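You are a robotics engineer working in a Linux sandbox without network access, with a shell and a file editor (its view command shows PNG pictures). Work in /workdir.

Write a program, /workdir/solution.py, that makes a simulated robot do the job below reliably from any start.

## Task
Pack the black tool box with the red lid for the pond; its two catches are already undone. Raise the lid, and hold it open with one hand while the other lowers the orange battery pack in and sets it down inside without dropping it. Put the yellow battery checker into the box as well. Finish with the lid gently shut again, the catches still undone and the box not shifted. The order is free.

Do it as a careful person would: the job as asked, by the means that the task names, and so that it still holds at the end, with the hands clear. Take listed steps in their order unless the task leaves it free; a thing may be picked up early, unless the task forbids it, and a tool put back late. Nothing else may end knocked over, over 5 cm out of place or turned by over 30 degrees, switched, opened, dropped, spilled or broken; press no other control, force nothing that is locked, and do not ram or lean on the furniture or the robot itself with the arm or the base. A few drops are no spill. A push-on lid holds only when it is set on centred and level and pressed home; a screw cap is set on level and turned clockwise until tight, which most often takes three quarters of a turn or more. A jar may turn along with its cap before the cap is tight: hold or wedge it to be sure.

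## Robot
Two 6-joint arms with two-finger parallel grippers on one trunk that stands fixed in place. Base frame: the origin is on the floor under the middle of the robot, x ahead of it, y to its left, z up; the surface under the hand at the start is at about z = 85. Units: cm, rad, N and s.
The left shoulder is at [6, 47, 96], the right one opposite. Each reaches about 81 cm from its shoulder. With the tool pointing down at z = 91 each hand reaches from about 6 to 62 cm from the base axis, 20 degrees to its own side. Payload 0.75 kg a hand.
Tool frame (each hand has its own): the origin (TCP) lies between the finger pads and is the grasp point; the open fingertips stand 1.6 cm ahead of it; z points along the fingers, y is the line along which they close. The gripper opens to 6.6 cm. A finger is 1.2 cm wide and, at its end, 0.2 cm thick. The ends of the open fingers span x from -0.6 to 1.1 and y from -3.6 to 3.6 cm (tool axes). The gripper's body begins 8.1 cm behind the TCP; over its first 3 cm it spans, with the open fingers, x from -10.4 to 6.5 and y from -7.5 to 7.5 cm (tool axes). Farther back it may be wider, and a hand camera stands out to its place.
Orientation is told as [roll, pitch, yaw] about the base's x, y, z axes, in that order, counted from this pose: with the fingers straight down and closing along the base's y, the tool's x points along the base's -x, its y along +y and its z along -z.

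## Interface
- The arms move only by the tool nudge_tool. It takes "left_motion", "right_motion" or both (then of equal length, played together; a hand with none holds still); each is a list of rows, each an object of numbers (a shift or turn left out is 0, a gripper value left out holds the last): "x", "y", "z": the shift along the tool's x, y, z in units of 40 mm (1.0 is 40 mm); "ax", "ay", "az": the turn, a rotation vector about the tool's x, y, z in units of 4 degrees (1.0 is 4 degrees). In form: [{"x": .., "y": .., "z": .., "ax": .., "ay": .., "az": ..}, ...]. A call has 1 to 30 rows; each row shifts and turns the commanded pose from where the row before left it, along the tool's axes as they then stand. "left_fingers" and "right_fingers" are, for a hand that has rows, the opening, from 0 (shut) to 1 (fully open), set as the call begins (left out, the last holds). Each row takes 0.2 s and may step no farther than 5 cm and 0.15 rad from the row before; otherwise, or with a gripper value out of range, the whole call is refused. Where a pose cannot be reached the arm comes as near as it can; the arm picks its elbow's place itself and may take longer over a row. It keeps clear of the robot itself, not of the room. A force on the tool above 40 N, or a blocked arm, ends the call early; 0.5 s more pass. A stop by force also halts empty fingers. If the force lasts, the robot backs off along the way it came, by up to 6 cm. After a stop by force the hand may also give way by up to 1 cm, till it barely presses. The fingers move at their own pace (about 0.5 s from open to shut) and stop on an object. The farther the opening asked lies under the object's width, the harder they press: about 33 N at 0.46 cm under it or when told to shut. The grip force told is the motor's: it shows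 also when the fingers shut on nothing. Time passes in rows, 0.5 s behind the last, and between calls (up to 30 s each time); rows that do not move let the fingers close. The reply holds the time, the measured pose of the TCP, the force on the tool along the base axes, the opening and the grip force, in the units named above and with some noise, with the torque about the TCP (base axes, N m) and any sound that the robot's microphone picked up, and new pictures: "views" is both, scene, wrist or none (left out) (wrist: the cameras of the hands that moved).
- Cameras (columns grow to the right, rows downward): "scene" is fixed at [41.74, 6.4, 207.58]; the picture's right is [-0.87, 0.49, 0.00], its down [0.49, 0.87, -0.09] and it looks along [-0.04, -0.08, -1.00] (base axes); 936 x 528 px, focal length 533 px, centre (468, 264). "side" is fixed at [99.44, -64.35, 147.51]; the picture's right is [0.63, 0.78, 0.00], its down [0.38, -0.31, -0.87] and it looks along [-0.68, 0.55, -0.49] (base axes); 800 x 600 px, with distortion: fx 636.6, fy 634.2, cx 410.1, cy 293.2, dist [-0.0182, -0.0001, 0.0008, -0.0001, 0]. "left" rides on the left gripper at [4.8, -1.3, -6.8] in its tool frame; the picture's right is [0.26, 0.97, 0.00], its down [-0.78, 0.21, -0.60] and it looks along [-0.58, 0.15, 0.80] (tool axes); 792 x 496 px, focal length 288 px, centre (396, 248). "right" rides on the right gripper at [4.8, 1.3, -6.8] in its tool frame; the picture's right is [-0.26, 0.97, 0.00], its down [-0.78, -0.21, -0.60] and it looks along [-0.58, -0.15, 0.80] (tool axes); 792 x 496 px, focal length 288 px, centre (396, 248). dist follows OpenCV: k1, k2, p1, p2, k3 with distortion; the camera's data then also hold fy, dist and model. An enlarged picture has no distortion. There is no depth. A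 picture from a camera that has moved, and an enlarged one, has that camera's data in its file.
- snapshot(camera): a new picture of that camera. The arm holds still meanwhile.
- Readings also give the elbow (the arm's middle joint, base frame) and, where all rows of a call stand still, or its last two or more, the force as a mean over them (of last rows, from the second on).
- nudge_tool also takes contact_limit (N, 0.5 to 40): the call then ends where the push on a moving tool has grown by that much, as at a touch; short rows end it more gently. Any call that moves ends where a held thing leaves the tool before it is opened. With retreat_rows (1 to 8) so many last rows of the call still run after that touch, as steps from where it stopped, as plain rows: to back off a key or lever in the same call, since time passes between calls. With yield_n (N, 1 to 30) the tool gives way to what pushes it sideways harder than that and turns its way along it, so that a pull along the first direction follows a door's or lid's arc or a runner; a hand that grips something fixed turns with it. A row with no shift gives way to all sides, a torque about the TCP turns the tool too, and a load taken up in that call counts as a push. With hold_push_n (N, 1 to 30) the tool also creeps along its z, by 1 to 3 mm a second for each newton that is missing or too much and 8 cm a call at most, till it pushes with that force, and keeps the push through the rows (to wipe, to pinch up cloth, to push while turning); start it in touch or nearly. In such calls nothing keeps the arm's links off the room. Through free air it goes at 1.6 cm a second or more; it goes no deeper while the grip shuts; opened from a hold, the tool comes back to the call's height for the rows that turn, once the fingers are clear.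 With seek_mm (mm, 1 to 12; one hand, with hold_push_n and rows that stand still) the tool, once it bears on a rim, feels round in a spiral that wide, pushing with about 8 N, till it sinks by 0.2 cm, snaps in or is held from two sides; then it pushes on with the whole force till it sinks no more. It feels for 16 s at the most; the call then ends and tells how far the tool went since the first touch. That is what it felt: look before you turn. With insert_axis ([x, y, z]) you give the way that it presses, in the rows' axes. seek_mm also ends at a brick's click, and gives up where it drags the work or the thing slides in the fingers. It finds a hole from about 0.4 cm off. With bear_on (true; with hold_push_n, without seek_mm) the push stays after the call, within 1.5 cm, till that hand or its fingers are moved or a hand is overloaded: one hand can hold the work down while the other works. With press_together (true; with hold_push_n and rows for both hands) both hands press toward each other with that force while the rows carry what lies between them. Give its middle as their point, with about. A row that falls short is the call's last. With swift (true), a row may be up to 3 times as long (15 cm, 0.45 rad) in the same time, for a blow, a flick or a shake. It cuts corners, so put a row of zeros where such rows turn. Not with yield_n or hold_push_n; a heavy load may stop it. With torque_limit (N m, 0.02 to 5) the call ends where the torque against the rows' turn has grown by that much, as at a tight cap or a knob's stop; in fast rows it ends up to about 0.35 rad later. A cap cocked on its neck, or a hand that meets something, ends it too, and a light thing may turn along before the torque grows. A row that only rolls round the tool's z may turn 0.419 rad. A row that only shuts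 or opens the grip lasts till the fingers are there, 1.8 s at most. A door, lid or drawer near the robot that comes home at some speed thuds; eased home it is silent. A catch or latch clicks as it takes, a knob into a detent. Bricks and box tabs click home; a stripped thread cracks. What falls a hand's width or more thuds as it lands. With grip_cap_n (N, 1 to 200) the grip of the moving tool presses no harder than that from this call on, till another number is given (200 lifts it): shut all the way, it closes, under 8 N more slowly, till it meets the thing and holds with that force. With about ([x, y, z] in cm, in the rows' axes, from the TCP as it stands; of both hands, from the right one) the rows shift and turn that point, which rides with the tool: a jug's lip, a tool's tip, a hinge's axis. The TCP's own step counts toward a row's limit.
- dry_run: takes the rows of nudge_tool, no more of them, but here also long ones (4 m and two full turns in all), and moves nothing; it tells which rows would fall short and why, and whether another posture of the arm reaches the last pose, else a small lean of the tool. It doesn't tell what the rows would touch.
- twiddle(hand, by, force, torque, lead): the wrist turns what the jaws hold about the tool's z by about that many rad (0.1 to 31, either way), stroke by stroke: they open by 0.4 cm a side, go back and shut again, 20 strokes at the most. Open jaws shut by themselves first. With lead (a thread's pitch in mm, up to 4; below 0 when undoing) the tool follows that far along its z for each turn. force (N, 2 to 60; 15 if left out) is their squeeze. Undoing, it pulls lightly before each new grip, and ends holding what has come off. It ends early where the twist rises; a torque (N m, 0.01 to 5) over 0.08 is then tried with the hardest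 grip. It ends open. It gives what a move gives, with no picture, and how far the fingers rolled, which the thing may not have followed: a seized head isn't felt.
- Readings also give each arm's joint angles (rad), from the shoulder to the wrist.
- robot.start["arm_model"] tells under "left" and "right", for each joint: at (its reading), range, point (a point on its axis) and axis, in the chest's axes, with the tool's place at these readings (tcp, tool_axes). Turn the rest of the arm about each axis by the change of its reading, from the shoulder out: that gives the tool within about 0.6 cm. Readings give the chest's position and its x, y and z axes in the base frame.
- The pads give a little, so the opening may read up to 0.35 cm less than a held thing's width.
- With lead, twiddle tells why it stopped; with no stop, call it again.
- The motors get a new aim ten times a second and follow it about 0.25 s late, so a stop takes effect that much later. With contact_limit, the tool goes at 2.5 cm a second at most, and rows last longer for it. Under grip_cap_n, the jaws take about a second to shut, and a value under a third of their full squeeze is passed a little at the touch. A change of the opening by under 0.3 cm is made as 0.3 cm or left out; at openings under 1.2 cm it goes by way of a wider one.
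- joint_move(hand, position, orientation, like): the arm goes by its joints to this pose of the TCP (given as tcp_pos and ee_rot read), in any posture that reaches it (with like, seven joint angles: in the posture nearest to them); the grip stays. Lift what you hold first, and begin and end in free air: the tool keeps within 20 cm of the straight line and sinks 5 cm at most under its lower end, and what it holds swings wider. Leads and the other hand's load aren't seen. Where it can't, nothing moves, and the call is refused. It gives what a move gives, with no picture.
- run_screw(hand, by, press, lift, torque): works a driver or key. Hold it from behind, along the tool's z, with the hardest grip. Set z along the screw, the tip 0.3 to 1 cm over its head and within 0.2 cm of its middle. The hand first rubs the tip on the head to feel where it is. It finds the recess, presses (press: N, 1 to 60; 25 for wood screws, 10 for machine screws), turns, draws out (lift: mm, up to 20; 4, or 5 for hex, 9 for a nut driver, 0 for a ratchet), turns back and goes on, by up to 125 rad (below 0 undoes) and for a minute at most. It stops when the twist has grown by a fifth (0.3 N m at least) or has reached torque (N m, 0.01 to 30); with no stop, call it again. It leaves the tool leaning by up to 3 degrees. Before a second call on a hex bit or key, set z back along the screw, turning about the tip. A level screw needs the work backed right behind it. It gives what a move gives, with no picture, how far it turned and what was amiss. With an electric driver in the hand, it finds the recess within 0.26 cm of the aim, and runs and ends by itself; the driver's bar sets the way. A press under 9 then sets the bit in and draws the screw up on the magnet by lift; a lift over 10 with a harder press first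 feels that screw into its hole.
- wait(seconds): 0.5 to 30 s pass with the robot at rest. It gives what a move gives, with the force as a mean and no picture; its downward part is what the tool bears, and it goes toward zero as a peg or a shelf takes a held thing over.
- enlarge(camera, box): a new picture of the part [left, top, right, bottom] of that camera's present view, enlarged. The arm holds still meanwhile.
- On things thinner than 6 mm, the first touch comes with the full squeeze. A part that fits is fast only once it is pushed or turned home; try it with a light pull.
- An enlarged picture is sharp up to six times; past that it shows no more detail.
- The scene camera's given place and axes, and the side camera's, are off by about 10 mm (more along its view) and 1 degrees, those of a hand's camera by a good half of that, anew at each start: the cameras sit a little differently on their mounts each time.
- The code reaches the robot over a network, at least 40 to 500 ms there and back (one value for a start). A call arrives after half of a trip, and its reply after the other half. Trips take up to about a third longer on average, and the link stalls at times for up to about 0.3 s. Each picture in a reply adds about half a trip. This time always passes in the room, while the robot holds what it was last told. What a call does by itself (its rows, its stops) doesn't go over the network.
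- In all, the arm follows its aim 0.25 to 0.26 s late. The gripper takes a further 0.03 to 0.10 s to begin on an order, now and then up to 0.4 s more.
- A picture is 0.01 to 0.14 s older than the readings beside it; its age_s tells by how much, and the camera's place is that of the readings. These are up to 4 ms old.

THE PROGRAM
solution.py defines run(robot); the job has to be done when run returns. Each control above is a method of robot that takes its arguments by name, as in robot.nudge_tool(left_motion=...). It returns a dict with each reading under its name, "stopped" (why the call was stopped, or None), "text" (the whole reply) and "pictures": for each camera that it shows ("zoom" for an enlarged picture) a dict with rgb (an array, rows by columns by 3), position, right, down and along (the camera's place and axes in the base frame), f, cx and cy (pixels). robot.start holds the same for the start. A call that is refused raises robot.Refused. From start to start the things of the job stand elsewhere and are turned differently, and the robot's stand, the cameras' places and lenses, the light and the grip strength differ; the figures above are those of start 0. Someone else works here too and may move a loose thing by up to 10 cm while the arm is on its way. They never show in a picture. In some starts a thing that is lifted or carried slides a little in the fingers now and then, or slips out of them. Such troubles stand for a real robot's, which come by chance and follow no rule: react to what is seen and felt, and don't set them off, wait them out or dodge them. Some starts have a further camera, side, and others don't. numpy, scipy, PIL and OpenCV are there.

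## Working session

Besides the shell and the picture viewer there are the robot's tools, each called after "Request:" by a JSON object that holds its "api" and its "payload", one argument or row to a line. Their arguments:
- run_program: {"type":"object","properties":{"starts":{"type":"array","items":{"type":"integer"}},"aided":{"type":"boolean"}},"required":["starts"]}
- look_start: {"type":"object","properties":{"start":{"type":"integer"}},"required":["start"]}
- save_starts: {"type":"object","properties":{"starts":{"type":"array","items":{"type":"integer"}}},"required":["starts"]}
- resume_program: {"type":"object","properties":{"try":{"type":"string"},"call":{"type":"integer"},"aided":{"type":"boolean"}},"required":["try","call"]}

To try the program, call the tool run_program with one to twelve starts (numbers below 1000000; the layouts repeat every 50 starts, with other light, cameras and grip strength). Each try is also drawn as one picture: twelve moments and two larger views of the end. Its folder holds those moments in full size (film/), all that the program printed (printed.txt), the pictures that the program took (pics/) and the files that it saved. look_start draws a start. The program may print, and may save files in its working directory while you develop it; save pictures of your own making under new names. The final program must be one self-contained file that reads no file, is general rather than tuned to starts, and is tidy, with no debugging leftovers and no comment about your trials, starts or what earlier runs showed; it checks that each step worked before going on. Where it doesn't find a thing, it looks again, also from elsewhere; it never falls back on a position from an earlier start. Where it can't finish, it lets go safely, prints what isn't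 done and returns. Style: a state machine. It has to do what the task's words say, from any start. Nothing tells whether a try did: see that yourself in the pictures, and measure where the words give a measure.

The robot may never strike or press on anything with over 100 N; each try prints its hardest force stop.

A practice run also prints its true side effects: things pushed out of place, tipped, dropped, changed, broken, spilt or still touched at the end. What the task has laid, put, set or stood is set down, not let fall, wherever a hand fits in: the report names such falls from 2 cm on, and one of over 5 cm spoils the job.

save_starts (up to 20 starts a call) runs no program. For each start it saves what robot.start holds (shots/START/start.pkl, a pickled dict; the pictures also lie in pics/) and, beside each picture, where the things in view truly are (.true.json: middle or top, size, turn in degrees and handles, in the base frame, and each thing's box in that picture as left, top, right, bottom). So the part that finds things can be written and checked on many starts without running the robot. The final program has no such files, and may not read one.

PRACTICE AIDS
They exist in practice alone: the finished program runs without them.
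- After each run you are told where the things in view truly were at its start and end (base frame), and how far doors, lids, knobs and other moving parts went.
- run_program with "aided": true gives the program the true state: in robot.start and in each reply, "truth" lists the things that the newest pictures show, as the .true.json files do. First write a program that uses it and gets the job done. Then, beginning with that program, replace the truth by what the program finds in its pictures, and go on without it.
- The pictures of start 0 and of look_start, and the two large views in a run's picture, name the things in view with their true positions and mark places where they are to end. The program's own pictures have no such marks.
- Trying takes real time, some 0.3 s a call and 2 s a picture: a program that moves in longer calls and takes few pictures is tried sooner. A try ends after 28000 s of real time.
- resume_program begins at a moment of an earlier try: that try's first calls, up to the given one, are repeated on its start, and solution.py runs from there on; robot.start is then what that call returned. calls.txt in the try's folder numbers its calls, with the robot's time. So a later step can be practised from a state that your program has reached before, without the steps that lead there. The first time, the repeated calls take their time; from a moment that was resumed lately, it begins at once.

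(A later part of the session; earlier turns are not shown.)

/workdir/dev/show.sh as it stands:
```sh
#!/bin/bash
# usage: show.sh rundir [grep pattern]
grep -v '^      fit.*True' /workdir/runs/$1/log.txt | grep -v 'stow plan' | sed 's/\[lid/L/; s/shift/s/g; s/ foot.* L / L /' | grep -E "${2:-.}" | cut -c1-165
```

Request:
{"api": "run_program", "payload": {
  "starts": [9,3,4,8,15,20,27,33,34,37],
  "aided": true
}}

```text
start 9: the program ran to its end; ended at 419 s after 227 calls; force stops 0; side effects: none; picture: runs/016_start9/film.png
truly, at the start (base frame, cm): tool box lid middle [43.1, -3.9, 101.7], turned to -0.0 degrees (shut 0.0, open 105.0); radio battery pack middle [45.9, -26.4, 87.5], turned 47.0 degrees; tool box middle [43.1, -4.1, 91.1], turned 6.0 degrees; battery checker middle [35.9, 36.5, 86.5], turned -43.0 degrees; vice jaw middle [28.0, -62.0, 92.0], slid to 0.0 (shut 0.0, open 8.0); vice screw bar middle [20.5, -62.0, 89.6], turned to 0.0 degrees (shut 0.0, open 200.0); left tool box catch middle [33.2, -17.5, 93.7], turned to 100.0 degrees (shut 0.0, open 100.0); brass nut middle [60.2, -49.6, 86.6], turned 2.0 degrees; tray power lead middle [61.2, 30.5, 92.1], turned to 0.0 degrees (shut 0.0, open -25.0); steel parts dish middle [60.0, -53.0, 87.1], turned -90.0 degrees; rudder servo wheel middle [65.8, 34.3, 95.4], turned to 0.0 degrees (shut 0.0, open 45.0); hull end cap middle [58.5, 60.0, 85.8], turned -90.0 degrees; brass nut middle [62.2, -50.0, 86.6], turned -90.0 degrees; deck hatch plate middle [60.0, -36.0, 85.3], turned -90.0 degrees; rudder push rod middle [69.6, 48.4, 95.9], slid to -0.0 (shut 0.0, open 0.7); brass nut middle [63.4, -51.8, 86.6], turned -67.0 degrees
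truly, at the end (base frame, cm): tool box lid middle [43.0, -4.0, 101.7], turned to -0.0 degrees (shut 0.0, open 105.0); radio battery pack middle [45.3, -2.7, 87.9], turned 61.0 degrees; tool box middle [43.0, -4.2, 91.1], turned 6.0 degrees; battery checker middle [34.0, -4.0, 86.9], turned 137.0 degrees; vice jaw middle [28.0, -62.0, 92.0], slid to 0.0 (shut 0.0, open 8.0); vice screw bar middle [20.5, -62.0, 89.6], turned to 0.0 degrees (shut 0.0, open 200.0); left tool box catch middle [33.1, -17.7, 93.7], turned to 100.0 degrees (shut 0.0, open 100.0); tray power lead middle [61.2, 30.5, 92.1], turned to 0.0 degrees (shut 0.0, open -25.0); brass nut middle [60.2, -49.6, 86.6], turned 2.0 degrees; steel parts dish middle [60.0, -53.0, 87.1], turned -90.0 degrees; rudder servo wheel middle [65.8, 34.3, 95.4], turned to 0.0 degrees (shut 0.0, open 45.0); hull end cap middle [58.5, 60.0, 85.8], turned -90.0 degrees; brass nut middle [62.2, -50.0, 86.6], turned -90.0 degrees; rudder push rod middle [69.6, 48.4, 95.9], slid to -0.0 (shut 0.0, open 0.7); deck hatch plate middle [60.0, -36.0, 85.3], turned -90.0 degrees; plane servo wheel middle [68.2, 35.7, 95.3], turned to -0.0 degrees (shut 0.0, open 45.0)
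truly, parts that move: tool box lid turns from 0 (shut) to 105 (open) degrees: -0 at the start, -0 to 76.7 on the way, -0 at the end; vice jaw slides from 0 (shut) to 80 (open) mm: 0 at the start, 0 to 0 on the way, 0 at the end; vice screw bar turns from 0 (shut) to 200 (open) degrees: 0 at the start, 0 to 0 on the way, 0 at the end; left tool box catch turns from 0 (shut) to 100 (open) degrees: 100 at the start, 100 to 100 on the way, 100 at the end; tray power lead turns from 0 (shut) to -25 (open) degrees: 0 at the start, 0 to 0 on the way, 0 at the end; rudder servo wheel turns from 0 (shut) to 45 (open) degrees: 0 at the start, 0 to 0 on the way, 0 at the end; rudder push rod slides from 0 (shut) to 7 (open) mm: -0 at the start, -0 to -0 on the way, -0 at the end; plane servo wheel turns from 0 (shut) to 45 (open) degrees: -0 at the start, -0 to -0 on the way, -0 at the end
The lid isn't gently shut with the box in its place; it is lifted and lowered again.
The box is packed and shut.

start 3: the program ran to its end; ended at 410 s after 221 calls; force stops 0; side effects: none; picture: runs/016_start3/film.png
truly, at the start (base frame, cm): tool box lid middle [39.3, -1.6, 101.7], turned to -0.0 degrees (shut 0.0, open 105.0); radio battery pack middle [45.1, -35.7, 87.5], turned -10.0 degrees; tool box middle [39.5, -1.6, 91.1], turned 85.0 degrees; battery checker middle [42.9, 29.5, 86.5], turned -114.0 degrees; vice jaw middle [23.0, -67.0, 92.0], slid to 0.0 (shut 0.0, open 8.0); vice screw bar middle [15.5, -67.0, 89.6], turned to 0.0 degrees (shut 0.0, open 200.0); hull end cap middle [53.5, 55.0, 85.8], turned -90.0 degrees; brass nut middle [55.2, -54.6, 86.6], turned 2.0 degrees; deck hatch plate middle [55.0, -41.0, 85.3], turned -90.0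 degrees; rudder push rod middle [64.6, 43.4, 95.9], slid to -0.0 (shut 0.0, open 0.7); steel parts dish middle [55.0, -58.0, 87.1], turned -90.0 degrees; brass nut middle [57.2, -55.0, 86.6], turned -90.0 degrees; rudder servo wheel middle [60.8, 29.3, 95.4], turned to 0.0 degrees (shut 0.0, open 45.0); tray power lead middle [56.2, 25.5, 92.1], turned to 0.0 degrees (shut 0.0, open -25.0); brass nut middle [58.4, -56.8, 86.6], turned -67.0 degrees; port drive shaft middle [65.2, 49.6, 92.8], turned to -0.0 degrees (shut 0.0, open 360.0)
truly, at the end (base frame, cm): tool box lid middle [39.5, -1.7, 101.7], turned to -0.0 degrees (shut 0.0, open 105.0); radio battery pack middle [34.3, -7.1, 87.9], turned 137.0 degrees; tool box middle [39.7, -1.7, 91.1], turned 84.0 degrees; battery checker middle [37.0, 4.9, 86.9], turned -132.0 degrees; vice jaw middle [23.0, -67.0, 92.0], slid to 0.0 (shut 0.0, open 8.0); vice screw bar middle [15.5, -67.0, 89.6], turned to 0.0 degrees (shut 0.0, open 200.0); hull end cap middle [53.5, 55.0, 85.8], turned -90.0 degrees; brass nut middle [55.2, -54.6, 86.6], turned 2.0 degrees; rudder push rod middle [64.6, 43.4, 95.9], slid to -0.0 (shut 0.0, open 0.7); deck hatch plate middle [55.0, -41.0, 85.3], turned -90.0 degrees; steel parts dish middle [55.0, -58.0, 87.1], turned -90.0 degrees; rudder servo wheel middle [60.8, 29.3, 95.4], turned to 0.0 degrees (shut 0.0, open 45.0); brass nut middle [57.2, -55.0, 86.6], turned -90.0 degrees; tray power lead middle [56.2, 25.5, 92.1], turned to 0.0 degrees (shut 0.0, open -25.0); brass nut middle [58.4, -56.8, 86.6], turned -67.0 degrees; plane servo wheel middle [63.2, 30.7, 95.3], turned to -0.0 degrees (shut 0.0, open 45.0)
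truly, parts that move: tool box lid turns from 0 (shut) to 105 (open) degrees: -0 at the start, -0 to 100.1 on the way, -0 at the end; vice jaw slides from 0 (shut) to 80 (open) mm: 0 at the start, 0 to 0 on the way, 0 at the end; vice screw bar turns from 0 (shut) to 200 (open) degrees: 0 at the start, 0 to 0 on the way, 0 at the end; rudder push rod slides from 0 (shut) to 7 (open) mm: -0 at the start, -0 to -0 on the way, -0 at the end; rudder servo wheel turns from 0 (shut) to 45 (open) degrees: 0 at the start, 0 to 0 on the way, 0 at the end; tray power lead turns from 0 (shut) to -25 (open) degrees: 0 at the start, 0 to 0 on the way, 0 at the end; port drive shaft turns from 0 (shut) to 360 (open) degrees: -0 at the start, -0 to -0 on the way, -0 at the end; right tool box catch turns from 0 (shut) to 100 (open) degrees: 100 at the start, 100 to 100 on the way, 100 at the end
The box is packed and shut.

start 4: the program ran to its end; ended at 393 s after 202 calls; force stops 0; side effects: none; picture: runs/016_start4/film.png
truly, at the start (base frame, cm): tool box lid middle [43.1, -5.1, 101.7], turned to -0.0 degrees (shut 0.0, open 105.0); radio battery pack middle [44.1, -45.5, 87.5], turned -127.0 degrees; tool box middle [43.3, -5.1, 91.1], turned 87.0 degrees; battery checker middle [44.1, 35.9, 86.5], turned -1.0 degrees; vice jaw middle [28.0, -72.0, 92.0], slid to 0.0 (shut 0.0, open 8.0); vice screw bar middle [20.5, -72.0, 89.6], turned to 0.0 degrees (shut 0.0, open 200.0); hull end cap middle [58.5, 50.0, 85.8], turned -90.0 degrees; deck hatch plate middle [60.0, -46.0, 85.3], turned -90.0 degrees; brass nut middle [60.2, -59.6, 86.6], turned 2.0 degrees
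truly, at the end (base frame, cm): tool box lid middle [43.4, -5.2, 101.7], turned to -0.0 degrees (shut 0.0, open 105.0); radio battery pack middle [38.9, -10.2, 87.9], turned 133.0 degrees; tool box middle [43.6, -5.3, 91.1], turned 86.0 degrees; battery checker middle [40.4, 1.4, 86.9], turned -139.0 degrees; vice jaw middle [28.0, -72.0, 92.0], slid to 0.0 (shut 0.0, open 8.0); vice screw bar middle [20.5, -72.0, 89.6], turned to 0.0 degrees (shut 0.0, open 200.0); hull end cap middle [58.5, 50.0, 85.8], turned -90.0 degrees; deck hatch plate middle [60.0, -46.0, 85.3], turned -90.0 degrees; brass nut middle [60.2, -59.6, 86.6], turned 2.0 degrees
truly, parts that move: tool box lid turns from 0 (shut) to 105 (open) degrees: -0 at the start, -0 to 103.8 on the way, -0 at the end; vice jaw slides from 0 (shut) to 80 (open) mm: 0 at the start, 0 to 0 on the way, 0 at the end; vice screw bar turns from 0 (shut) to 200 (open) degrees: 0 at the start, 0 to 0 on the way, 0 at the end; tray power lead turns from 0 (shut) to -25 (open) degrees: 0 at the start, 0 to 0 on the way, 0 at the end; rudder servo wheel turns from 0 (shut) to 45 (open) degrees: 0 at the start, 0 to 0 on the way, 0 at the end; right tool box catch turns from 0 (shut) to 100 (open) degrees: 100 at the start, 100 to 100 on the way, 100 at the end; plane servo wheel turns from 0 (shut) to 45 (open) degrees: -0 at the start, -0 to -0 on the way, -0 at the end; rudder push rod slides from 0 (shut) to 7 (open) mm: -0 at the start, -0 to -0 on the way, -0 at the end
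The box is packed and shut.

start 8: the program ran to its end; ended at 436 s after 249 calls; force stops 0; side effects: none; picture: runs/016_start8/film.png
truly, at the start (base frame, cm): tool box lid middle [38.0, 8.4, 101.7], turned to -0.0 degrees (shut 0.0, open 105.0); radio battery pack middle [35.0, -26.3, 87.5], turned 66.0 degrees; tool box middle [38.2, 8.5, 91.1], turned 98.0 degrees; battery checker middle [30.4, 35.9, 86.5], turned 132.0 degrees; vice jaw middle [23.0, -67.0, 92.0], slid to 0.0 (shut 0.0, open 8.0); vice screw bar middle [15.5, -67.0, 89.6], turned to 0.0 degrees (shut 0.0, open 200.0); hull end cap middle [53.5, 55.0, 85.8], turned -90.0 degrees; right tool box catch middle [49.0, 21.2, 93.7], turned to 100.0 degrees (shut 0.0, open 100.0); brass nut middle [55.2, -54.6, 86.6], turned 2.0 degrees; deck hatch plate middle [55.0, -41.0, 85.3], turned -90.0 degrees; rudder push rod middle [64.6, 43.4, 95.9], slid to -0.0 (shut 0.0, open 0.7); steel parts dish middle [55.0, -58.0, 87.1], turned -90.0 degrees; brass nut middle [57.2, -55.0, 86.6], turned -90.0 degrees; rudder servo wheel middle [60.8, 29.3, 95.4], turned to 0.0 degrees (shut 0.0, open 45.0); tray power lead middle [56.2, 25.5, 92.1], turned to 0.0 degrees (shut 0.0, open -25.0); brass nut middle [58.4, -56.8, 86.6], turned -67.0 degrees
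truly, at the end (base frame, cm): tool box lid middle [37.9, 8.5, 101.7], turned to -0.0 degrees (shut 0.0, open 105.0); radio battery pack middle [35.9, 1.1, 87.9], turned 143.0 degrees; tool box middle [38.1, 8.5, 91.1], turned 97.0 degrees; battery checker middle [34.0, 14.5, 86.9], turned 57.0 degrees; vice jaw middle [23.0, -67.0, 92.0], slid to 0.0 (shut 0.0, open 8.0); vice screw bar middle [15.5, -67.0, 89.6], turned to 0.0 degrees (shut 0.0, open 200.0); right tool box catch middle [49.0, 21.1, 93.7], turned to 100.0 degrees (shut 0.0, open 100.0); brass nut middle [55.2, -54.6, 86.6], turned 2.0 degrees; rudder push rod middle [64.6, 43.4, 95.9], slid to -0.0 (shut 0.0, open 0.7); deck hatch plate middle [55.0, -41.0, 85.3], turned -90.0 degrees; steel parts dish middle [55.0, -58.0, 87.1], turned -90.0 degrees; rudder servo wheel middle [60.8, 29.3, 95.4], turned to 0.0 degrees (shut 0.0, open 45.0); brass nut middle [57.2, -55.0, 86.6], turned -90.0 degrees; tray power lead middle [56.2, 25.5, 92.1], turned to 0.0 degrees (shut 0.0, open -25.0); brass nut middle [58.4, -56.8, 86.6], turned -67.0 degrees; plane servo wheel middle [63.2, 30.7, 95.3], turned to -0.0 degrees (shut 0.0, open 45.0)
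truly, parts that move: tool box lid turns from 0 (shut) to 105 (open) degrees: -0 at the start, -0 to 101.5 on the way, -0 at the end; vice jaw slides from 0 (shut) to 80 (open) mm: 0 at the start, 0 to 0 on the way, 0 at the end; vice screw bar turns from 0 (shut) to 200 (open) degrees: 0 at the start, 0 to 0 on the way, 0 at the end; right tool box catch turns from 0 (shut) to 100 (open) degrees: 100 at the start, 100 to 100 on the way, 100 at the end; rudder push rod slides from 0 (shut) to 7 (open) mm: -0 at the start, -0 to -0 on the way, -0 at the end; rudder servo wheel turns from 0 (shut) to 45 (open) degrees: 0 at the start, 0 to 0 on the way, 0 at the end; tray power lead turns from 0 (shut) to -25 (open) degrees: 0 at the start, 0 to 0 on the way, 0 at the end; plane servo wheel turns from 0 (shut) to 45 (open) degrees: -0 at the start, -0 to -0 on the way, -0 at the end
Setback: the checker isn't where it was
The lid isn't gently shut with the box in its place; it is lifted and lowered again.
The box is packed and shut.

start 15: the program ran to its end; ended at 398 s after 224 calls; force stops 0; side effects: none; picture: runs/016_start15/film.png
truly, at the start (base frame, cm): tool box lid middle [36.1, -7.7, 101.7], turned to -0.0 degrees (shut 0.0, open 105.0); radio battery pack middle [44.2, -38.0, 87.5], turned 177.0 degrees; tool box middle [36.3, -7.7, 91.1], turned 90.0 degrees; battery checker middle [39.6, 27.4, 86.5], turned -174.0 degrees; vice jaw middle [23.0, -72.0, 92.0], slid to 0.0 (shut 0.0, open 8.0); hull end cap middle [53.5, 50.0, 85.8], turned -90.0 degrees; vice screw bar middle [15.5, -72.0, 89.6], turned to 0.0 degrees (shut 0.0, open 200.0); deck hatch plate middle [55.0, -46.0, 85.3], turned -90.0 degrees; left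 tool box catch middle [48.6, -18.9, 93.7], turned to 100.0 degrees (shut 0.0, open 100.0); brass nut middle [55.2, -59.6, 86.6], turned 2.0 degrees; rudder push rod middle [64.6, 38.4, 95.9], slid to -0.0 (shut 0.0, open 0.7); steel parts dish middle [55.0, -63.0, 87.1], turned -90.0 degrees; brass nut middle [57.2, -60.0, 86.6], turned -90.0 degrees; port drive shaft middle [65.2, 44.6, 92.8], turned to -0.0 degrees (shut 0.0, open 360.0); rudder servo wheel middle [60.8, 24.3, 95.4], turned to 0.0 degrees (shut 0.0, open 45.0); brass nut middle [58.4, -61.8, 86.6], turned -67.0 degrees
truly, at the end (base frame, cm): tool box lid middle [36.5, -7.8, 101.7], turned to -0.0 degrees (shut 0.0, open 105.0); radio battery pack middle [33.2, -14.7, 87.9], turned -48.0 degrees; tool box middle [36.7, -7.8, 91.1], turned 89.0 degrees; battery checker middle [33.7, -1.0, 86.9], turned -128.0 degrees; vice jaw middle [23.0, -72.0, 92.0], slid to 0.0 (shut 0.0, open 8.0); vice screw bar middle [15.5, -72.0, 89.6], turned to 0.0 degrees (shut 0.0, open 200.0); deck hatch plate middle [55.0, -46.0, 85.3], turned -90.0 degrees; left tool box catch middle [48.9, -19.2, 93.7], turned to 100.0 degrees (shut 0.0, open 100.0); brass nut middle [55.2, -59.6, 86.6], turned 2.0 degrees; rudder push rod middle [64.6, 38.4, 95.9], slid to -0.0 (shut 0.0, open 0.7); steel parts dish middle [55.0, -63.0, 87.1], turned -90.0 degrees; brass nut middle [57.2, -60.0, 86.6], turned -90.0 degrees; rudder servo wheel middle [60.8, 24.3, 95.4], turned to 0.0 degrees (shut 0.0, open 45.0); brass nut middle [58.4, -61.8, 86.6], turned -67.0 degrees; plane push rod middle [67.8, 38.3, 95.8], slid to -0.0 (shut 0.0, open 0.7); tray power lead middle [56.2, 20.5, 92.1], turned to 0.0 degrees (shut 0.0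, open -25.0)
truly, parts that move: tool box lid turns from 0 (shut) to 105 (open) degrees: -0 at the start, -0 to 101.8 on the way, -0 at the end; vice jaw slides from 0 (shut) to 80 (open) mm: 0 at the start, 0 to 0 on the way, 0 at the end; vice screw bar turns from 0 (shut) to 200 (open) degrees: 0 at the start, 0 to 0 on the way, 0 at the end; left tool box catch turns from 0 (shut) to 100 (open) degrees: 100 at the start, 100 to 100 on the way, 100 at the end; rudder push rod slides from 0 (shut) to 7 (open) mm: -0 at the start, -0 to -0 on the way, -0 at the end; port drive shaft turns from 0 (shut) to 360 (open) degrees: -0 at the start, -0 to -0 on the way, -0 at the end; rudder servo wheel turns from 0 (shut) to 45 (open) degrees: 0 at the start, 0 to 0 on the way, 0 at the end; right tool box catch turns from 0 (shut) to 100 (open) degrees: 100 at the start, 100 to 100 on the way, 100 at the end
The box is packed and shut.

start 20: the program ran to its end; ended at 361 s after 209 calls; force stops 0; side effects: none; picture: runs/016_start20/film.png
truly, at the start (base frame, cm): tool box lid middle [40.8, -2.6, 101.7], turned to -0.0 degrees (shut 0.0, open 105.0); radio battery pack middle [27.4, -29.4, 87.5], turned 6.0 degrees; tool box middle [41.0, -2.6, 91.1], turned 93.0 degrees; battery checker middle [28.5, 25.4, 86.5], turned 98.0 degrees; vice jaw middle [23.0, -72.0, 92.0], slid to 0.0 (shut 0.0, open 8.0); hull end cap middle [53.5, 50.0, 85.8], turned -90.0 degrees; vice screw bar middle [15.5, -72.0, 89.6], turned to 0.0 degrees (shut 0.0, open 200.0); deck hatch plate middle [55.0, -46.0, 85.3], turned -90.0 degrees; brass nut middle [55.2, -59.6, 86.6], turned 2.0 degrees; rudder push rod middle [64.6, 38.4, 95.9], slid to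 -0.0 (shut 0.0, open 0.7); steel parts dish middle [55.0, -63.0, 87.1], turned -90.0 degrees; brass nut middle [57.2, -60.0, 86.6], turned -90.0 degrees; port drive shaft middle [65.2, 44.6, 92.8], turned to -0.0 degrees (shut 0.0, open 360.0); brass nut middle [58.4, -61.8, 86.6], turned -67.0 degrees; rudder servo wheel middle [60.8, 24.3, 95.4], turned to 0.0 degrees (shut 0.0, open 45.0); plane push rod middle [67.8, 38.3, 95.8], slid to -0.0 (shut 0.0, open 0.7)
truly, at the end (base frame, cm): tool box lid middle [41.0, -2.7, 101.7], turned to -0.0 degrees (shut 0.0, open 105.0); radio battery pack middle [37.1, -7.9, 87.9], turned 134.0 degrees; tool box middle [41.2, -2.7, 91.1], turned 92.0 degrees; battery checker middle [38.3, 3.2, 86.9], turned 37.0 degrees; vice jaw middle [23.0, -72.0, 92.0], slid to 0.0 (shut 0.0, open 8.0); hull end cap middle [53.5, 50.0, 85.8], turned -90.0 degrees; vice screw bar middle [15.5, -72.0, 89.6], turned to 0.0 degrees (shut 0.0, open 200.0); deck hatch plate middle [55.0, -46.0, 85.3], turned -90.0 degrees; rudder push rod middle [64.6, 38.4, 95.9], slid to -0.0 (shut 0.0, open 0.7); brass nut middle [55.2, -59.6, 86.6], turned 2.0 degrees; port drive shaft middle [65.2, 44.6, 92.8], turned to -0.0 degrees (shut 0.0, open 360.0); steel parts dish middle [55.0, -63.0, 87.1], turned -90.0 degrees; brass nut middle [57.2, -60.0, 86.6], turned -90.0 degrees; rudder servo wheel middle [60.8, 24.3, 95.4], turned to 0.0 degrees (shut 0.0, open 45.0); plane push rod middle [67.8, 38.3, 95.8], slid to -0.0 (shut 0.0, open 0.7); brass nut middle [58.4, -61.8, 86.6], turned -67.0 degrees
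truly, parts that move: tool box lid turns from 0 (shut) to 105 (open) degrees: -0 at the start, -0 to 100.9 on the way, -0 at the end; vice jaw slides from 0 (shut) to 80 (open) mm: 0 at the start, 0 to 0 on the way, 0 at the end; vice screw bar turns from 0 (shut) to 200 (open) degrees: 0 at the start, 0 to 0 on the way, 0 at the end; rudder push rod slides from 0 (shut) to 7 (open) mm: -0 at the start, -0 to -0 on the way, -0 at the end; port drive shaft turns from 0 (shut) to 360 (open) degrees: -0 at the start, -0 to -0 on the way, -0 at the end; rudder servo wheel turns from 0 (shut) to 45 (open) degrees: 0 at the start, 0 to 0 on the way, 0 at the end; plane push rod slides from 0 (shut) to 7 (open) mm: -0 at the start, -0 to -0 on the way, -0 at the end; tray power lead turns from 0 (shut) to -25 (open) degrees: 0 at the start, 0 to 0 on the way, 0 at the end
The box is packed and shut.

start 27: the program ran to its end; ended at 433 s after 217 calls; force stops 0; side effects: none; picture: runs/016_start27/film.png
truly, at the start (base frame, cm): tool box lid middle [38.4, -2.4, 101.7], turned to -0.0 degrees (shut 0.0, open 105.0); radio battery pack middle [35.2, -34.2, 87.5], turned 63.0 degrees; tool box middle [38.6, -2.4, 91.1], turned 84.0 degrees; battery checker middle [36.7, 35.0, 86.5], turned -9.0 degrees; vice jaw middle [23.0, -67.0, 92.0], slid to 0.0 (shut 0.0, open 8.0); vice screw bar middle [15.5, -67.0, 89.6], turned to 0.0 degrees (shut 0.0, open 200.0); hull end cap middle [53.5, 55.0, 85.8], turned -90.0 degrees; brass nut middle [55.2, -54.6, 86.6], turned 2.0 degrees; deck hatch plate middle [55.0, -41.0, 85.3], turned -90.0 degrees; rudder push rod middle [64.6, 43.4, 95.9], slid to -0.0 (shut 0.0, open 0.7); steel parts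 dish middle [55.0, -58.0, 87.1], turned -90.0 degrees; brass nut middle [57.2, -55.0, 86.6], turned -90.0 degrees; rudder servo wheel middle [60.8, 29.3, 95.4], turned to 0.0 degrees (shut 0.0, open 45.0); tray power lead middle [56.2, 25.5, 92.1], turned to 0.0 degrees (shut 0.0, open -25.0); brass nut middle [58.4, -56.8, 86.6], turned -67.0 degrees; port drive shaft middle [65.2, 49.6, 92.8], turned to -0.0 degrees (shut 0.0, open 360.0)
truly, at the end (base frame, cm): tool box lid middle [38.7, -2.2, 101.7], turned to -0.0 degrees (shut 0.0, open 105.0); radio battery pack middle [34.3, -7.6, 87.9], turned 141.0 degrees; tool box middle [38.9, -2.2, 91.1], turned 84.0 degrees; battery checker middle [36.9, 4.6, 86.9], turned 43.0 degrees; vice jaw middle [23.0, -67.0, 92.0], slid to 0.0 (shut 0.0, open 8.0); vice screw bar middle [15.5, -67.0, 89.6], turned to 0.0 degrees (shut 0.0, open 200.0); brass nut middle [55.2, -54.6, 86.6], turned 2.0 degrees; deck hatch plate middle [55.0, -41.0, 85.3], turned -90.0 degrees; steel parts dish middle [55.0, -58.0, 87.1], turned -90.0 degrees; rudder push rod middle [64.6, 43.4, 95.9], slid to -0.0 (shut 0.0, open 0.7); brass nut middle [57.2, -55.0, 86.6], turned -90.0 degrees; rudder servo wheel middle [60.8, 29.3, 95.4], turned to 0.0 degrees (shut 0.0, open 45.0); tray power lead middle [56.2, 25.5, 92.1], turned to 0.0 degrees (shut 0.0, open -25.0); brass nut middle [58.4, -56.8, 86.6], turned -67.0 degrees; brass nut middle [58.0, -59.1, 86.6], turned -21.0 degrees; plane servo wheel middle [63.2, 30.7, 95.3], turned to -0.0 degrees (shut 0.0, open 45.0)
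truly, parts that move: tool box lid turns from 0 (shut) to 105 (open) degrees: -0 at the start, -0 to 100.5 on the way, -0 at the end; vice jaw slides from 0 (shut) to 80 (open) mm: 0 at the start, 0 to 0 on the way, 0 at the end; vice screw bar turns from 0 (shut) to 200 (open) degrees: 0 at the start, 0 to 0 on the way, 0 at the end; rudder push rod slides from 0 (shut) to 7 (open) mm: -0 at the start, -0 to -0 on the way, -0 at the end; rudder servo wheel turns from 0 (shut) to 45 (open) degrees: 0 at the start, 0 to 0 on the way, 0 at the end; tray power lead turns from 0 (shut) to -25 (open) degrees: 0 at the start, 0 to 0 on the way, 0 at the end; port drive shaft turns from 0 (shut) to 360 (open) degrees: -0 at the start, -0 to -0 on the way, -0 at the end; right tool box catch turns from 0 (shut) to 100 (open) degrees: 100 at the start, 100 to 100 on the way, 100 at the end
The box is packed and shut.

start 33: the program ran to its end; ended at 494 s after 247 calls; force stops 0; side effects: none; picture: runs/016_start33/film.png
truly, at the start (base frame, cm): tool box lid middle [39.6, 2.2, 101.7], turned to -0.0 degrees (shut 0.0, open 105.0); radio battery pack middle [30.3, -23.6, 87.5], turned -57.0 degrees; tool box middle [39.8, 2.2, 91.1], turned 86.0 degrees; battery checker middle [38.7, 42.5, 86.5], turned 104.0 degrees; vice jaw middle [23.0, -67.0, 92.0], slid to 0.0 (shut 0.0, open 8.0); vice screw bar middle [15.5, -67.0, 89.6], turned to 0.0 degrees (shut 0.0, open 200.0); hull end cap middle [53.5, 55.0, 85.8], turned -90.0 degrees; brass nut middle [55.2, -54.6, 86.6], turned 2.0 degrees; deck hatch plate middle [55.0, -41.0, 85.3], turned -90.0 degrees; rudder push rod middle [64.6, 43.4, 95.9], slid to -0.0 (shut 0.0, open 0.7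); steel parts dish middle [55.0, -58.0, 87.1], turned -90.0 degrees; brass nut middle [57.2, -55.0, 86.6], turned -90.0 degrees; rudder servo wheel middle [60.8, 29.3, 95.4], turned to 0.0 degrees (shut 0.0, open 45.0); tray power lead middle [56.2, 25.5, 92.1], turned to 0.0 degrees (shut 0.0, open -25.0); port drive shaft middle [65.2, 49.6, 92.8], turned to -0.0 degrees (shut 0.0, open 360.0); brass nut middle [58.0, -59.1, 86.6], turned -21.0 degrees
truly, at the end (base frame, cm): tool box lid middle [39.6, 2.3, 101.7], turned to -0.0 degrees (shut 0.0, open 105.0); radio battery pack middle [35.9, -3.0, 87.9], turned -56.0 degrees; tool box middle [39.8, 2.3, 91.1], turned 86.0 degrees; battery checker middle [37.0, 8.8, 86.9], turned -130.0 degrees; vice jaw middle [23.0, -67.0, 92.0], slid to 0.0 (shut 0.0, open 8.0); vice screw bar middle [15.5, -67.0, 89.6], turned to 0.0 degrees (shut 0.0, open 200.0); hull end cap middle [53.5, 55.0, 85.8], turned -90.0 degrees; brass nut middle [55.2, -54.6, 86.6], turned 2.0 degrees; deck hatch plate middle [55.0, -41.0, 85.3], turned -90.0 degrees; rudder push rod middle [64.6, 43.4, 95.9], slid to -0.0 (shut 0.0, open 0.7); steel parts dish middle [55.0, -58.0, 87.1], turned -90.0 degrees; brass nut middle [57.2, -55.0, 86.6], turned -90.0 degrees; rudder servo wheel middle [60.8, 29.3, 95.4], turned to 0.0 degrees (shut 0.0, open 45.0); tray power lead middle [56.2, 25.5, 92.1], turned to 0.0 degrees (shut 0.0, open -25.0); brass nut middle [58.4, -56.8, 86.6], turned -67.0 degrees; port drive shaft middle [65.2, 49.6, 92.8], turned to -0.0 degrees (shut 0.0, open 360.0)
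truly, parts that move: tool box lid turns from 0 (shut) to 105 (open) degrees: -0 at the start, -0 to 99.6 on the way, -0 at the end; vice jaw slides from 0 (shut) to 80 (open) mm: 0 at the start, 0 to 0 on the way, 0 at the end; vice screw bar turns from 0 (shut) to 200 (open) degrees: 0 at the start, 0 to 0 on the way, 0 at the end; rudder push rod slides from 0 (shut) to 7 (open) mm: -0 at the start, -0 to -0 on the way, -0 at the end; rudder servo wheel turns from 0 (shut) to 45 (open) degrees: 0 at the start, 0 to 0 on the way, 0 at the end; tray power lead turns from 0 (shut) to -25 (open) degrees: 0 at the start, 0 to 0 on the way, 0 at the end; port drive shaft turns from 0 (shut) to 360 (open) degrees: -0 at the start, -0 to -0 on the way, -0 at the end; right tool box catch turns from 0 (shut) to 100 (open) degrees: 100 at the start, 100 to 100 on the way, 100 at the end
Setback: the checker isn't where it was
The lid isn't gently shut with the box in its place; it is lifted and lowered again.
The box is packed and shut.

start 34: the program ran to its end; ended at 382 s after 211 calls; force stops 1, the hardest at 40 N; side effects: none; picture: runs/016_start34/film.png
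truly, at the start (base frame, cm): tool box lid middle [43.7, -3.9, 101.7], turned to -0.0 degrees (shut 0.0, open 105.0); radio battery pack middle [50.5, -33.7, 87.5], turned -13.0 degrees; tool box middle [43.9, -4.0, 91.1], turned 80.0 degrees; battery checker middle [42.2, 24.1, 86.5], turned 155.0 degrees; vice jaw middle [28.0, -67.0, 92.0], slid to 0.0 (shut 0.0, open 8.0); vice screw bar middle [20.5, -67.0, 89.6], turned to 0.0 degrees (shut 0.0, open 200.0); hull end cap middle [58.5, 55.0, 85.8], turned -90.0 degrees; brass nut middle [60.2, -54.6, 86.6], turned 2.0 degrees; deck hatch plate middle [60.0, -41.0, 85.3], turned -90.0 degrees; steel parts dish middle [60.0, -58.0, 87.1], turned -90.0 degrees; left tool box catch middle [54.2, -17.1, 93.7], turned to 100.0 degrees (shut 0.0, open 100.0); brass nut middle [62.2, -55.0, 86.6], turned -90.0 degrees; rudder push rod middle [69.6, 43.4, 95.9], slid to -0.0 (shut 0.0, open 0.7); tray power lead middle [61.2, 25.5, 92.1], turned to 0.0 degrees (shut 0.0, open -25.0); rudder servo wheel middle [65.8, 29.3, 95.4], turned to 0.0 degrees (shut 0.0, open 45.0)
truly, at the end (base frame, cm): tool box lid middle [43.9, -3.9, 101.7], turned to -0.0 degrees (shut 0.0, open 105.0); radio battery pack middle [41.5, -12.0, 87.9], turned -49.0 degrees; tool box middle [44.1, -3.9, 91.1], turned 81.0 degrees; battery checker middle [43.5, 3.6, 86.9], turned 44.0 degrees; vice jaw middle [28.0, -67.0, 92.0], slid to 0.0 (shut 0.0, open 8.0); vice screw bar middle [20.5, -67.0, 89.6], turned to 0.0 degrees (shut 0.0, open 200.0); hull end cap middle [58.5, 55.0, 85.8], turned -90.0 degrees; brass nut middle [60.2, -54.6, 86.6], turned 2.0 degrees; deck hatch plate middle [60.0, -41.0, 85.3], turned -90.0 degrees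; steel parts dish middle [60.0, -58.0, 87.1], turned -90.0 degrees; left tool box catch middle [54.6, -16.9, 93.7], turned to 100.0 degrees (shut 0.0, open 100.0); rudder push rod middle [69.6, 43.4, 95.9], slid to -0.0 (shut 0.0, open 0.7); brass nut middle [62.2, -55.0, 86.6], turned -90.0 degrees
truly, parts that move: tool box lid turns from 0 (shut) to 105 (open) degrees: -0 at the start, -0 to 102.2 on the way, -0 at the end; vice jaw slides from 0 (shut) to 80 (open) mm: 0 at the start, 0 to 0 on the way, 0 at the end; vice screw bar turns from 0 (shut) to 200 (open) degrees: 0 at the start, 0 to 0 on the way, 0 at the end; left tool box catch turns from 0 (shut) to 100 (open) degrees: 100 at the start, 100 to 100 on the way, 100 at the end; rudder push rod slides from 0 (shut) to 7 (open) mm: -0 at the start, -0 to -0 on the way, -0 at the end; tray power lead turns from 0 (shut) to -25 (open) degrees: 0 at the start, 0 to 0 on the way, 0 at the end; rudder servo wheel turns from 0 (shut) to 45 (open) degrees: 0 at the start, 0 to 0 on the way, 0 at the end; right tool box catch turns from 0 (shut) to 100 (open) degrees: 100 at the start, 100 to 100 on the way, 100 at the end
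Setback: stopped in row 5 (left hand): the force on the tool passed its limit at 40 N (the readings are from after the stop); the commanded pose is now the measured one
The box is packed and shut.

start 37: the program ran to its end; ended at 405 s after 209 calls; force stops 0; side effects: none; picture: runs/016_start37/film.png
truly, at the start (base frame, cm): tool box lid middle [33.1, 2.3, 101.7], turned to -0.0 degrees (shut 0.0, open 105.0); radio battery pack middle [37.3, -27.2, 87.5], turned 169.0 degrees; tool box middle [33.3, 2.4, 91.1], turned 105.0 degrees; battery checker middle [44.7, 38.0, 86.5], turned -40.0 degrees; vice jaw middle [23.0, -67.0, 92.0], slid to 0.0 (shut 0.0, open 8.0); vice screw bar middle [15.5, -67.0, 89.6], turned to 0.0 degrees (shut 0.0, open 200.0); hull end cap middle [53.5, 55.0, 85.8], turned -90.0 degrees; brass nut middle [55.2, -54.6, 86.6], turned 2.0 degrees; right tool box catch middle [42.4, 16.4, 93.7], turned to 100.0 degrees (shut 0.0, open 100.0); deck hatch plate middle [55.0, -41.0, 85.3], turned -90.0 degrees; rudder push rod middle [64.6, 43.4, 95.9], slid to -0.0 (shut 0.0, open 0.7); steel parts dish middle [55.0, -58.0, 87.1], turned -90.0 degrees; brass nut middle [57.2, -55.0, 86.6], turned -90.0 degrees; rudder servo wheel middle [60.8, 29.3, 95.4], turned to 0.0 degrees (shut 0.0, open 45.0); tray power lead middle [56.2, 25.5, 92.1], turned to 0.0 degrees (shut 0.0, open -25.0); brass nut middle [58.4, -56.8, 86.6], turned -67.0 degrees
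truly, at the end (base frame, cm): tool box lid middle [33.3, 2.3, 101.7], turned to -0.0 degrees (shut 0.0, open 105.0); radio battery pack middle [30.9, -4.1, 87.9], turned 140.0 degrees; tool box middle [33.5, 2.3, 91.1], turned 104.0 degrees; battery checker middle [29.5, 7.9, 86.9], turned 45.0 degrees; vice jaw middle [23.0, -67.0, 92.0], slid to 0.0 (shut 0.0, open 8.0); vice screw bar middle [15.5, -67.0, 89.6], turned to 0.0 degrees (shut 0.0, open 200.0); hull end cap middle [53.5, 55.0, 85.8], turned -90.0 degrees; brass nut middle [55.2, -54.6, 86.6], turned 2.0 degrees; right tool box catch middle [42.8, 16.2, 93.7], turned to 100.0 degrees (shut 0.0, open 100.0); deck hatch plate middle [55.0, -41.0, 85.3], turned -90.0 degrees; steel parts dish middle [55.0, -58.0, 87.1], turned -90.0 degrees; rudder push rod middle [64.6, 43.4, 95.9], slid to -0.0 (shut 0.0, open 0.7); brass nut middle [57.2, -55.0, 86.6], turned -90.0 degrees; rudder servo wheel middle [60.8, 29.3, 95.4], turned to 0.0 degrees (shut 0.0, open 45.0); tray power lead middle [56.2, 25.5, 92.1], turned to 0.0 degrees (shut 0.0, open -25.0); brass nut middle [58.4, -56.8, 86.6], turned -67.0 degrees
truly, parts that move: tool box lid turns from 0 (shut) to 105 (open) degrees: -0 at the start, -0 to 99.4 on the way, -0 at the end; vice jaw slides from 0 (shut) to 80 (open) mm: 0 at the start, 0 to 0 on the way, 0 at the end; vice screw bar turns from 0 (shut) to 200 (open) degrees: 0 at the start, 0 to 0 on the way, 0 at the end; right tool box catch turns from 0 (shut) to 100 (open) degrees: 100 at the start, 100 to 100 on the way, 100 at the end; rudder push rod slides from 0 (shut) to 7 (open) mm: -0 at the start, -0 to -0 on the way, -0 at the end; rudder servo wheel turns from 0 (shut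) to 45 (open) degrees: 0 at the start, 0 to 0 on the way, 0 at the end; tray power lead turns from 0 (shut) to -25 (open) degrees: 0 at the start, 0 to 0 on the way, 0 at the end; plane servo wheel turns from 0 (shut) to 45 (open) degrees: -0 at the start, -0 to -0 on the way, -0 at the end
The box is packed and shut.
```

```bash
cd /workdir/dev; python3 summ.py 016; ./show.sh 016_start34 | grep -B3 -A6 STOP; ./show.sh 016_start9 'turn_lid|ease|shut'
```

```text
016_start3 | r+bar, c↓85.6@99(t0), l+bar, p↓85.5@82(t0) | maxshift 0.5 liderr 1.0 end -0.0 0.28 -0.12 -1.2 badfits 1 calls 221 pics 62 real 577 cpu 29 | The box is packed and shut.
016_start4 | r+bar, c↓85.4@102(t0), l+front, p↓85.3@104(t0), r+bar | maxshift 0.8 liderr 3.3 end -0.0 0.39 -0.11 -1.1 badfits 1 calls 202 pics 57 real 581 cpu 31 | The box is packed and shut.
016_start8 | l+bar, p↓85.1@101(t0), r+bar, MV153, MV154, !#156 the checker isn't where it was, c↓85.2@90(t1), HEARD 208, l+bar | maxshift 0.6 liderr 4.4 end -0.0 -0.09 0.1 -0.6 badfits 1 calls 249 pics 70 real 603 cpu 36 | The box is packed and shut.
016_start9 | c↓103.0@-0(t2), l-bar, c↓85.4@77(t1), p↓85.1@77(t2), HEARD 192, r+lip | maxshift 3.7 liderr 4.9 end -0.0 -0.08 -0.09 0.6 badfits 3 calls 227 pics 61 real 551 cpu 31 | The box is packed and shut.
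016_start15 | r+bar, c↓85.4@92(t0), l+bar, p↓85.2@99(t1) | maxshift 0.8 liderr 1.0 end -0.0 0.4 -0.01 -0.6 badfits 0 calls 224 pics 61 real 559 cpu 27 | The box is packed and shut.
016_start20 | r+bar, c↓85.2@90(t0), HEARD 106, l+bar, p↓85.7@100(t0) | maxshift 0.6 liderr 2.0 end -0.0 0.21 -0.21 -1.1 badfits 1 calls 209 pics 60 real 549 cpu 30 | The box is packed and shut.
016_start27 | r+bar, c↓85.3@100(t4), HEARD 115, l+bar, p↓85.2@78(t0) | maxshift 0.9 liderr 1.3 end -0.0 0.19 0.2 -0.6 badfits 2 calls 217 pics 57 real 600 cpu 29 | The box is packed and shut.
016_start33 | l+bar, p↓86.0@76(t0), r+bar, MV145, MV146, !#149 the checker isn't where it was, c↓85.1@97(t0), HEARD 215, l+bar | maxshift 0.7 liderr 1.7 end -0.0 0.0 0.1 0.0 badfits 1 calls 247 pics 71 real 686 cpu 33 | The box is packed and shut.
016_start34 | r+bar, STOP 64 stopped in row 5 (left hand): the force on the tool passed its, !#64 stopped in row 5 (left hand): the force on the tool passed its limit at 40 N (the readings are from after the stop); the commanded pose is now the measured one, MV81, MV83, c↓86.1@99(t12), l+lip, p↓85.3@101(t5), r+bar | maxshift 0.6 liderr 2.1 end -0.0 0.32 0.0 0.6 badfits 5 calls 211 pics 56 real 583 cpu 35 | The box is packed and shut.
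016_start37 | l+bar, p↓85.1@97(t1), r+bar, c↓85.3@79(t0) | maxshift 0.5 liderr 1.8 end -0.0 0.23 0.0 -0.6 badfits 0 calls 209 pics 59 real 552 cpu 30 | The box is packed and shut.
#57 turn_lid r+bar 100 w 1.8 bel lid 99.2 s [-0.52  0.02] -0.5 L 98.5 s [-0.52 -0.02] -0.7]
#59 see_thing True h2.2 L0.0 checker bel [42.75 23.95] 155 true [42.2, 24.1, 86.5] 155.0 tilt 0 L 98.2 s [-0.52 -0.12] -0.7]
#63 see_thing True h2.2 L0.0 checker bel [42.74 23.94] 154 true [42.2, 24.1, 86.5] 155.0 tilt 0 L 98.1 s [-0.52 -0.12] -0.7]
   STOP 64 stopped in row 5 (left hand): the force on the tool passed its limit at 40 N (the readings are from after the stop); the commanded pose is now the measure
#64 pick RAISES stopped in row 5 (left hand): the force on the tool passed its limit at 40 N (the readings are from after the stop); the commanded pose is now the me
#64 setback stopped in row 5 (left hand): the force on the tool passed its limit at 40 N (the readings are from after the stop); the commanded pose is now the measur
#69 recover choose state 593 bel lid 99.1 s [-0.51 -0.21] -0.5 L 98.4 s [-0.4  -0.02] -0.1]
#69 choose open checker left r+bar 100 L 98.4 s [-0.4  -0.02] -0.1]
#71 see_thing True h2.2 L0.0 checker bel [42.76 23.99] 155 true [42.2, 24.1, 86.5] 155.0 tilt 0 L 98.6 s [-0.4  -0.02] -0.1]
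#74 see_thing True h2.2 L0.0 checker bel [42.78 23.97] 154 true [42.2, 24.1, 86.5] 155.0 tilt 0 L 98.6 s [-0.4  -0.02] -0.1]
#89 turn_lid l-bar 20 w 2.02 bel lid 17.8 s [0.44 0.68] -0.5 L 18.3 s [0.5  0.69] -0.6]
#95 turn_lid l-bar 40 w 2.02 bel lid 40.6 s [ 0.12 -0.12] 1.2 L 40.3 s [0.12 0.12] 1.2]
#100 turn_lid l-bar 60 w 2.03 bel lid 57.4 s [0.1  0.84] 0.0 L 56.1 s [0.1 1.3] 0.0]
#106 turn_lid l-bar 80 w 1.93 bel lid 65.3 s [-0.62  3.15] -0.7 L 63.3 s [-0.61  3.68] -1.1]
#111 turn_lid l-bar 80 w 1.91 bel lid 80.8 s [ 0.42 -0.29] 0.6 L 75.9 s [0.42 1.41] 0.6]
#166 choose shut  L 76.6 s [0.42 1.41] 0.6]
#173 turn_lid l-bar 58 w 1.93 bel lid 52.9 s [0.13 1.11] 1.6 L 51.0 s [0.22 1.64] 1.8]
#178 turn_lid l-bar 32 w 1.87 bel lid 26.0 s [-0.23  1.06] 2.3 L 26.8 s [-0.17  1.15] 2.3]
#183 turn_lid l-bar 7 w 1.91 bel lid 7.5 s [-0.15 -0.51] 1.7 L 8.0 s [-0.08 -0.56] 1.8]
#187 turn_lid l-bar 7 w 1.93 bel lid 9.1 s [-0.05 -0.08] 0.7 L 9.8 s [ 0.02 -0.18] 1.2]
#191 ease_home l-bar w 1.96 bel lid 2.6 s [ 0.02 -0.11] 1.0 L 2.9 s [ 0.02 -0.09] 0.6]
#213 turn_lid r+lip 10 w 0.77 bel lid 9.9 s [ 0.03 -0.04] 0.7 L 10.4 s [ 0.02 -0.09] 0.6]
#213 shut bel lid 9.9 s [ 0.03 -0.04] 0.7 L 10.4 s [ 0.02 -0.09] 0.6]
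#217 turn_lid r+lip 7 w 0.79 bel lid 6.6 s [-0.11 -0.06] 0.6 L 6.9 s [0.02 0.01] 0.6]
#220 ease_home r+lip w 0.77 bel lid -0.7 s [-0.19 -0.02] 0.3 L -0.0 s [-0.08 -0.09] 0.6]
#227 shut bel lid -0.3 s [-0.17 -0.08] 0.4 L -0.0 s [-0.08 -0.09] 0.6]
```

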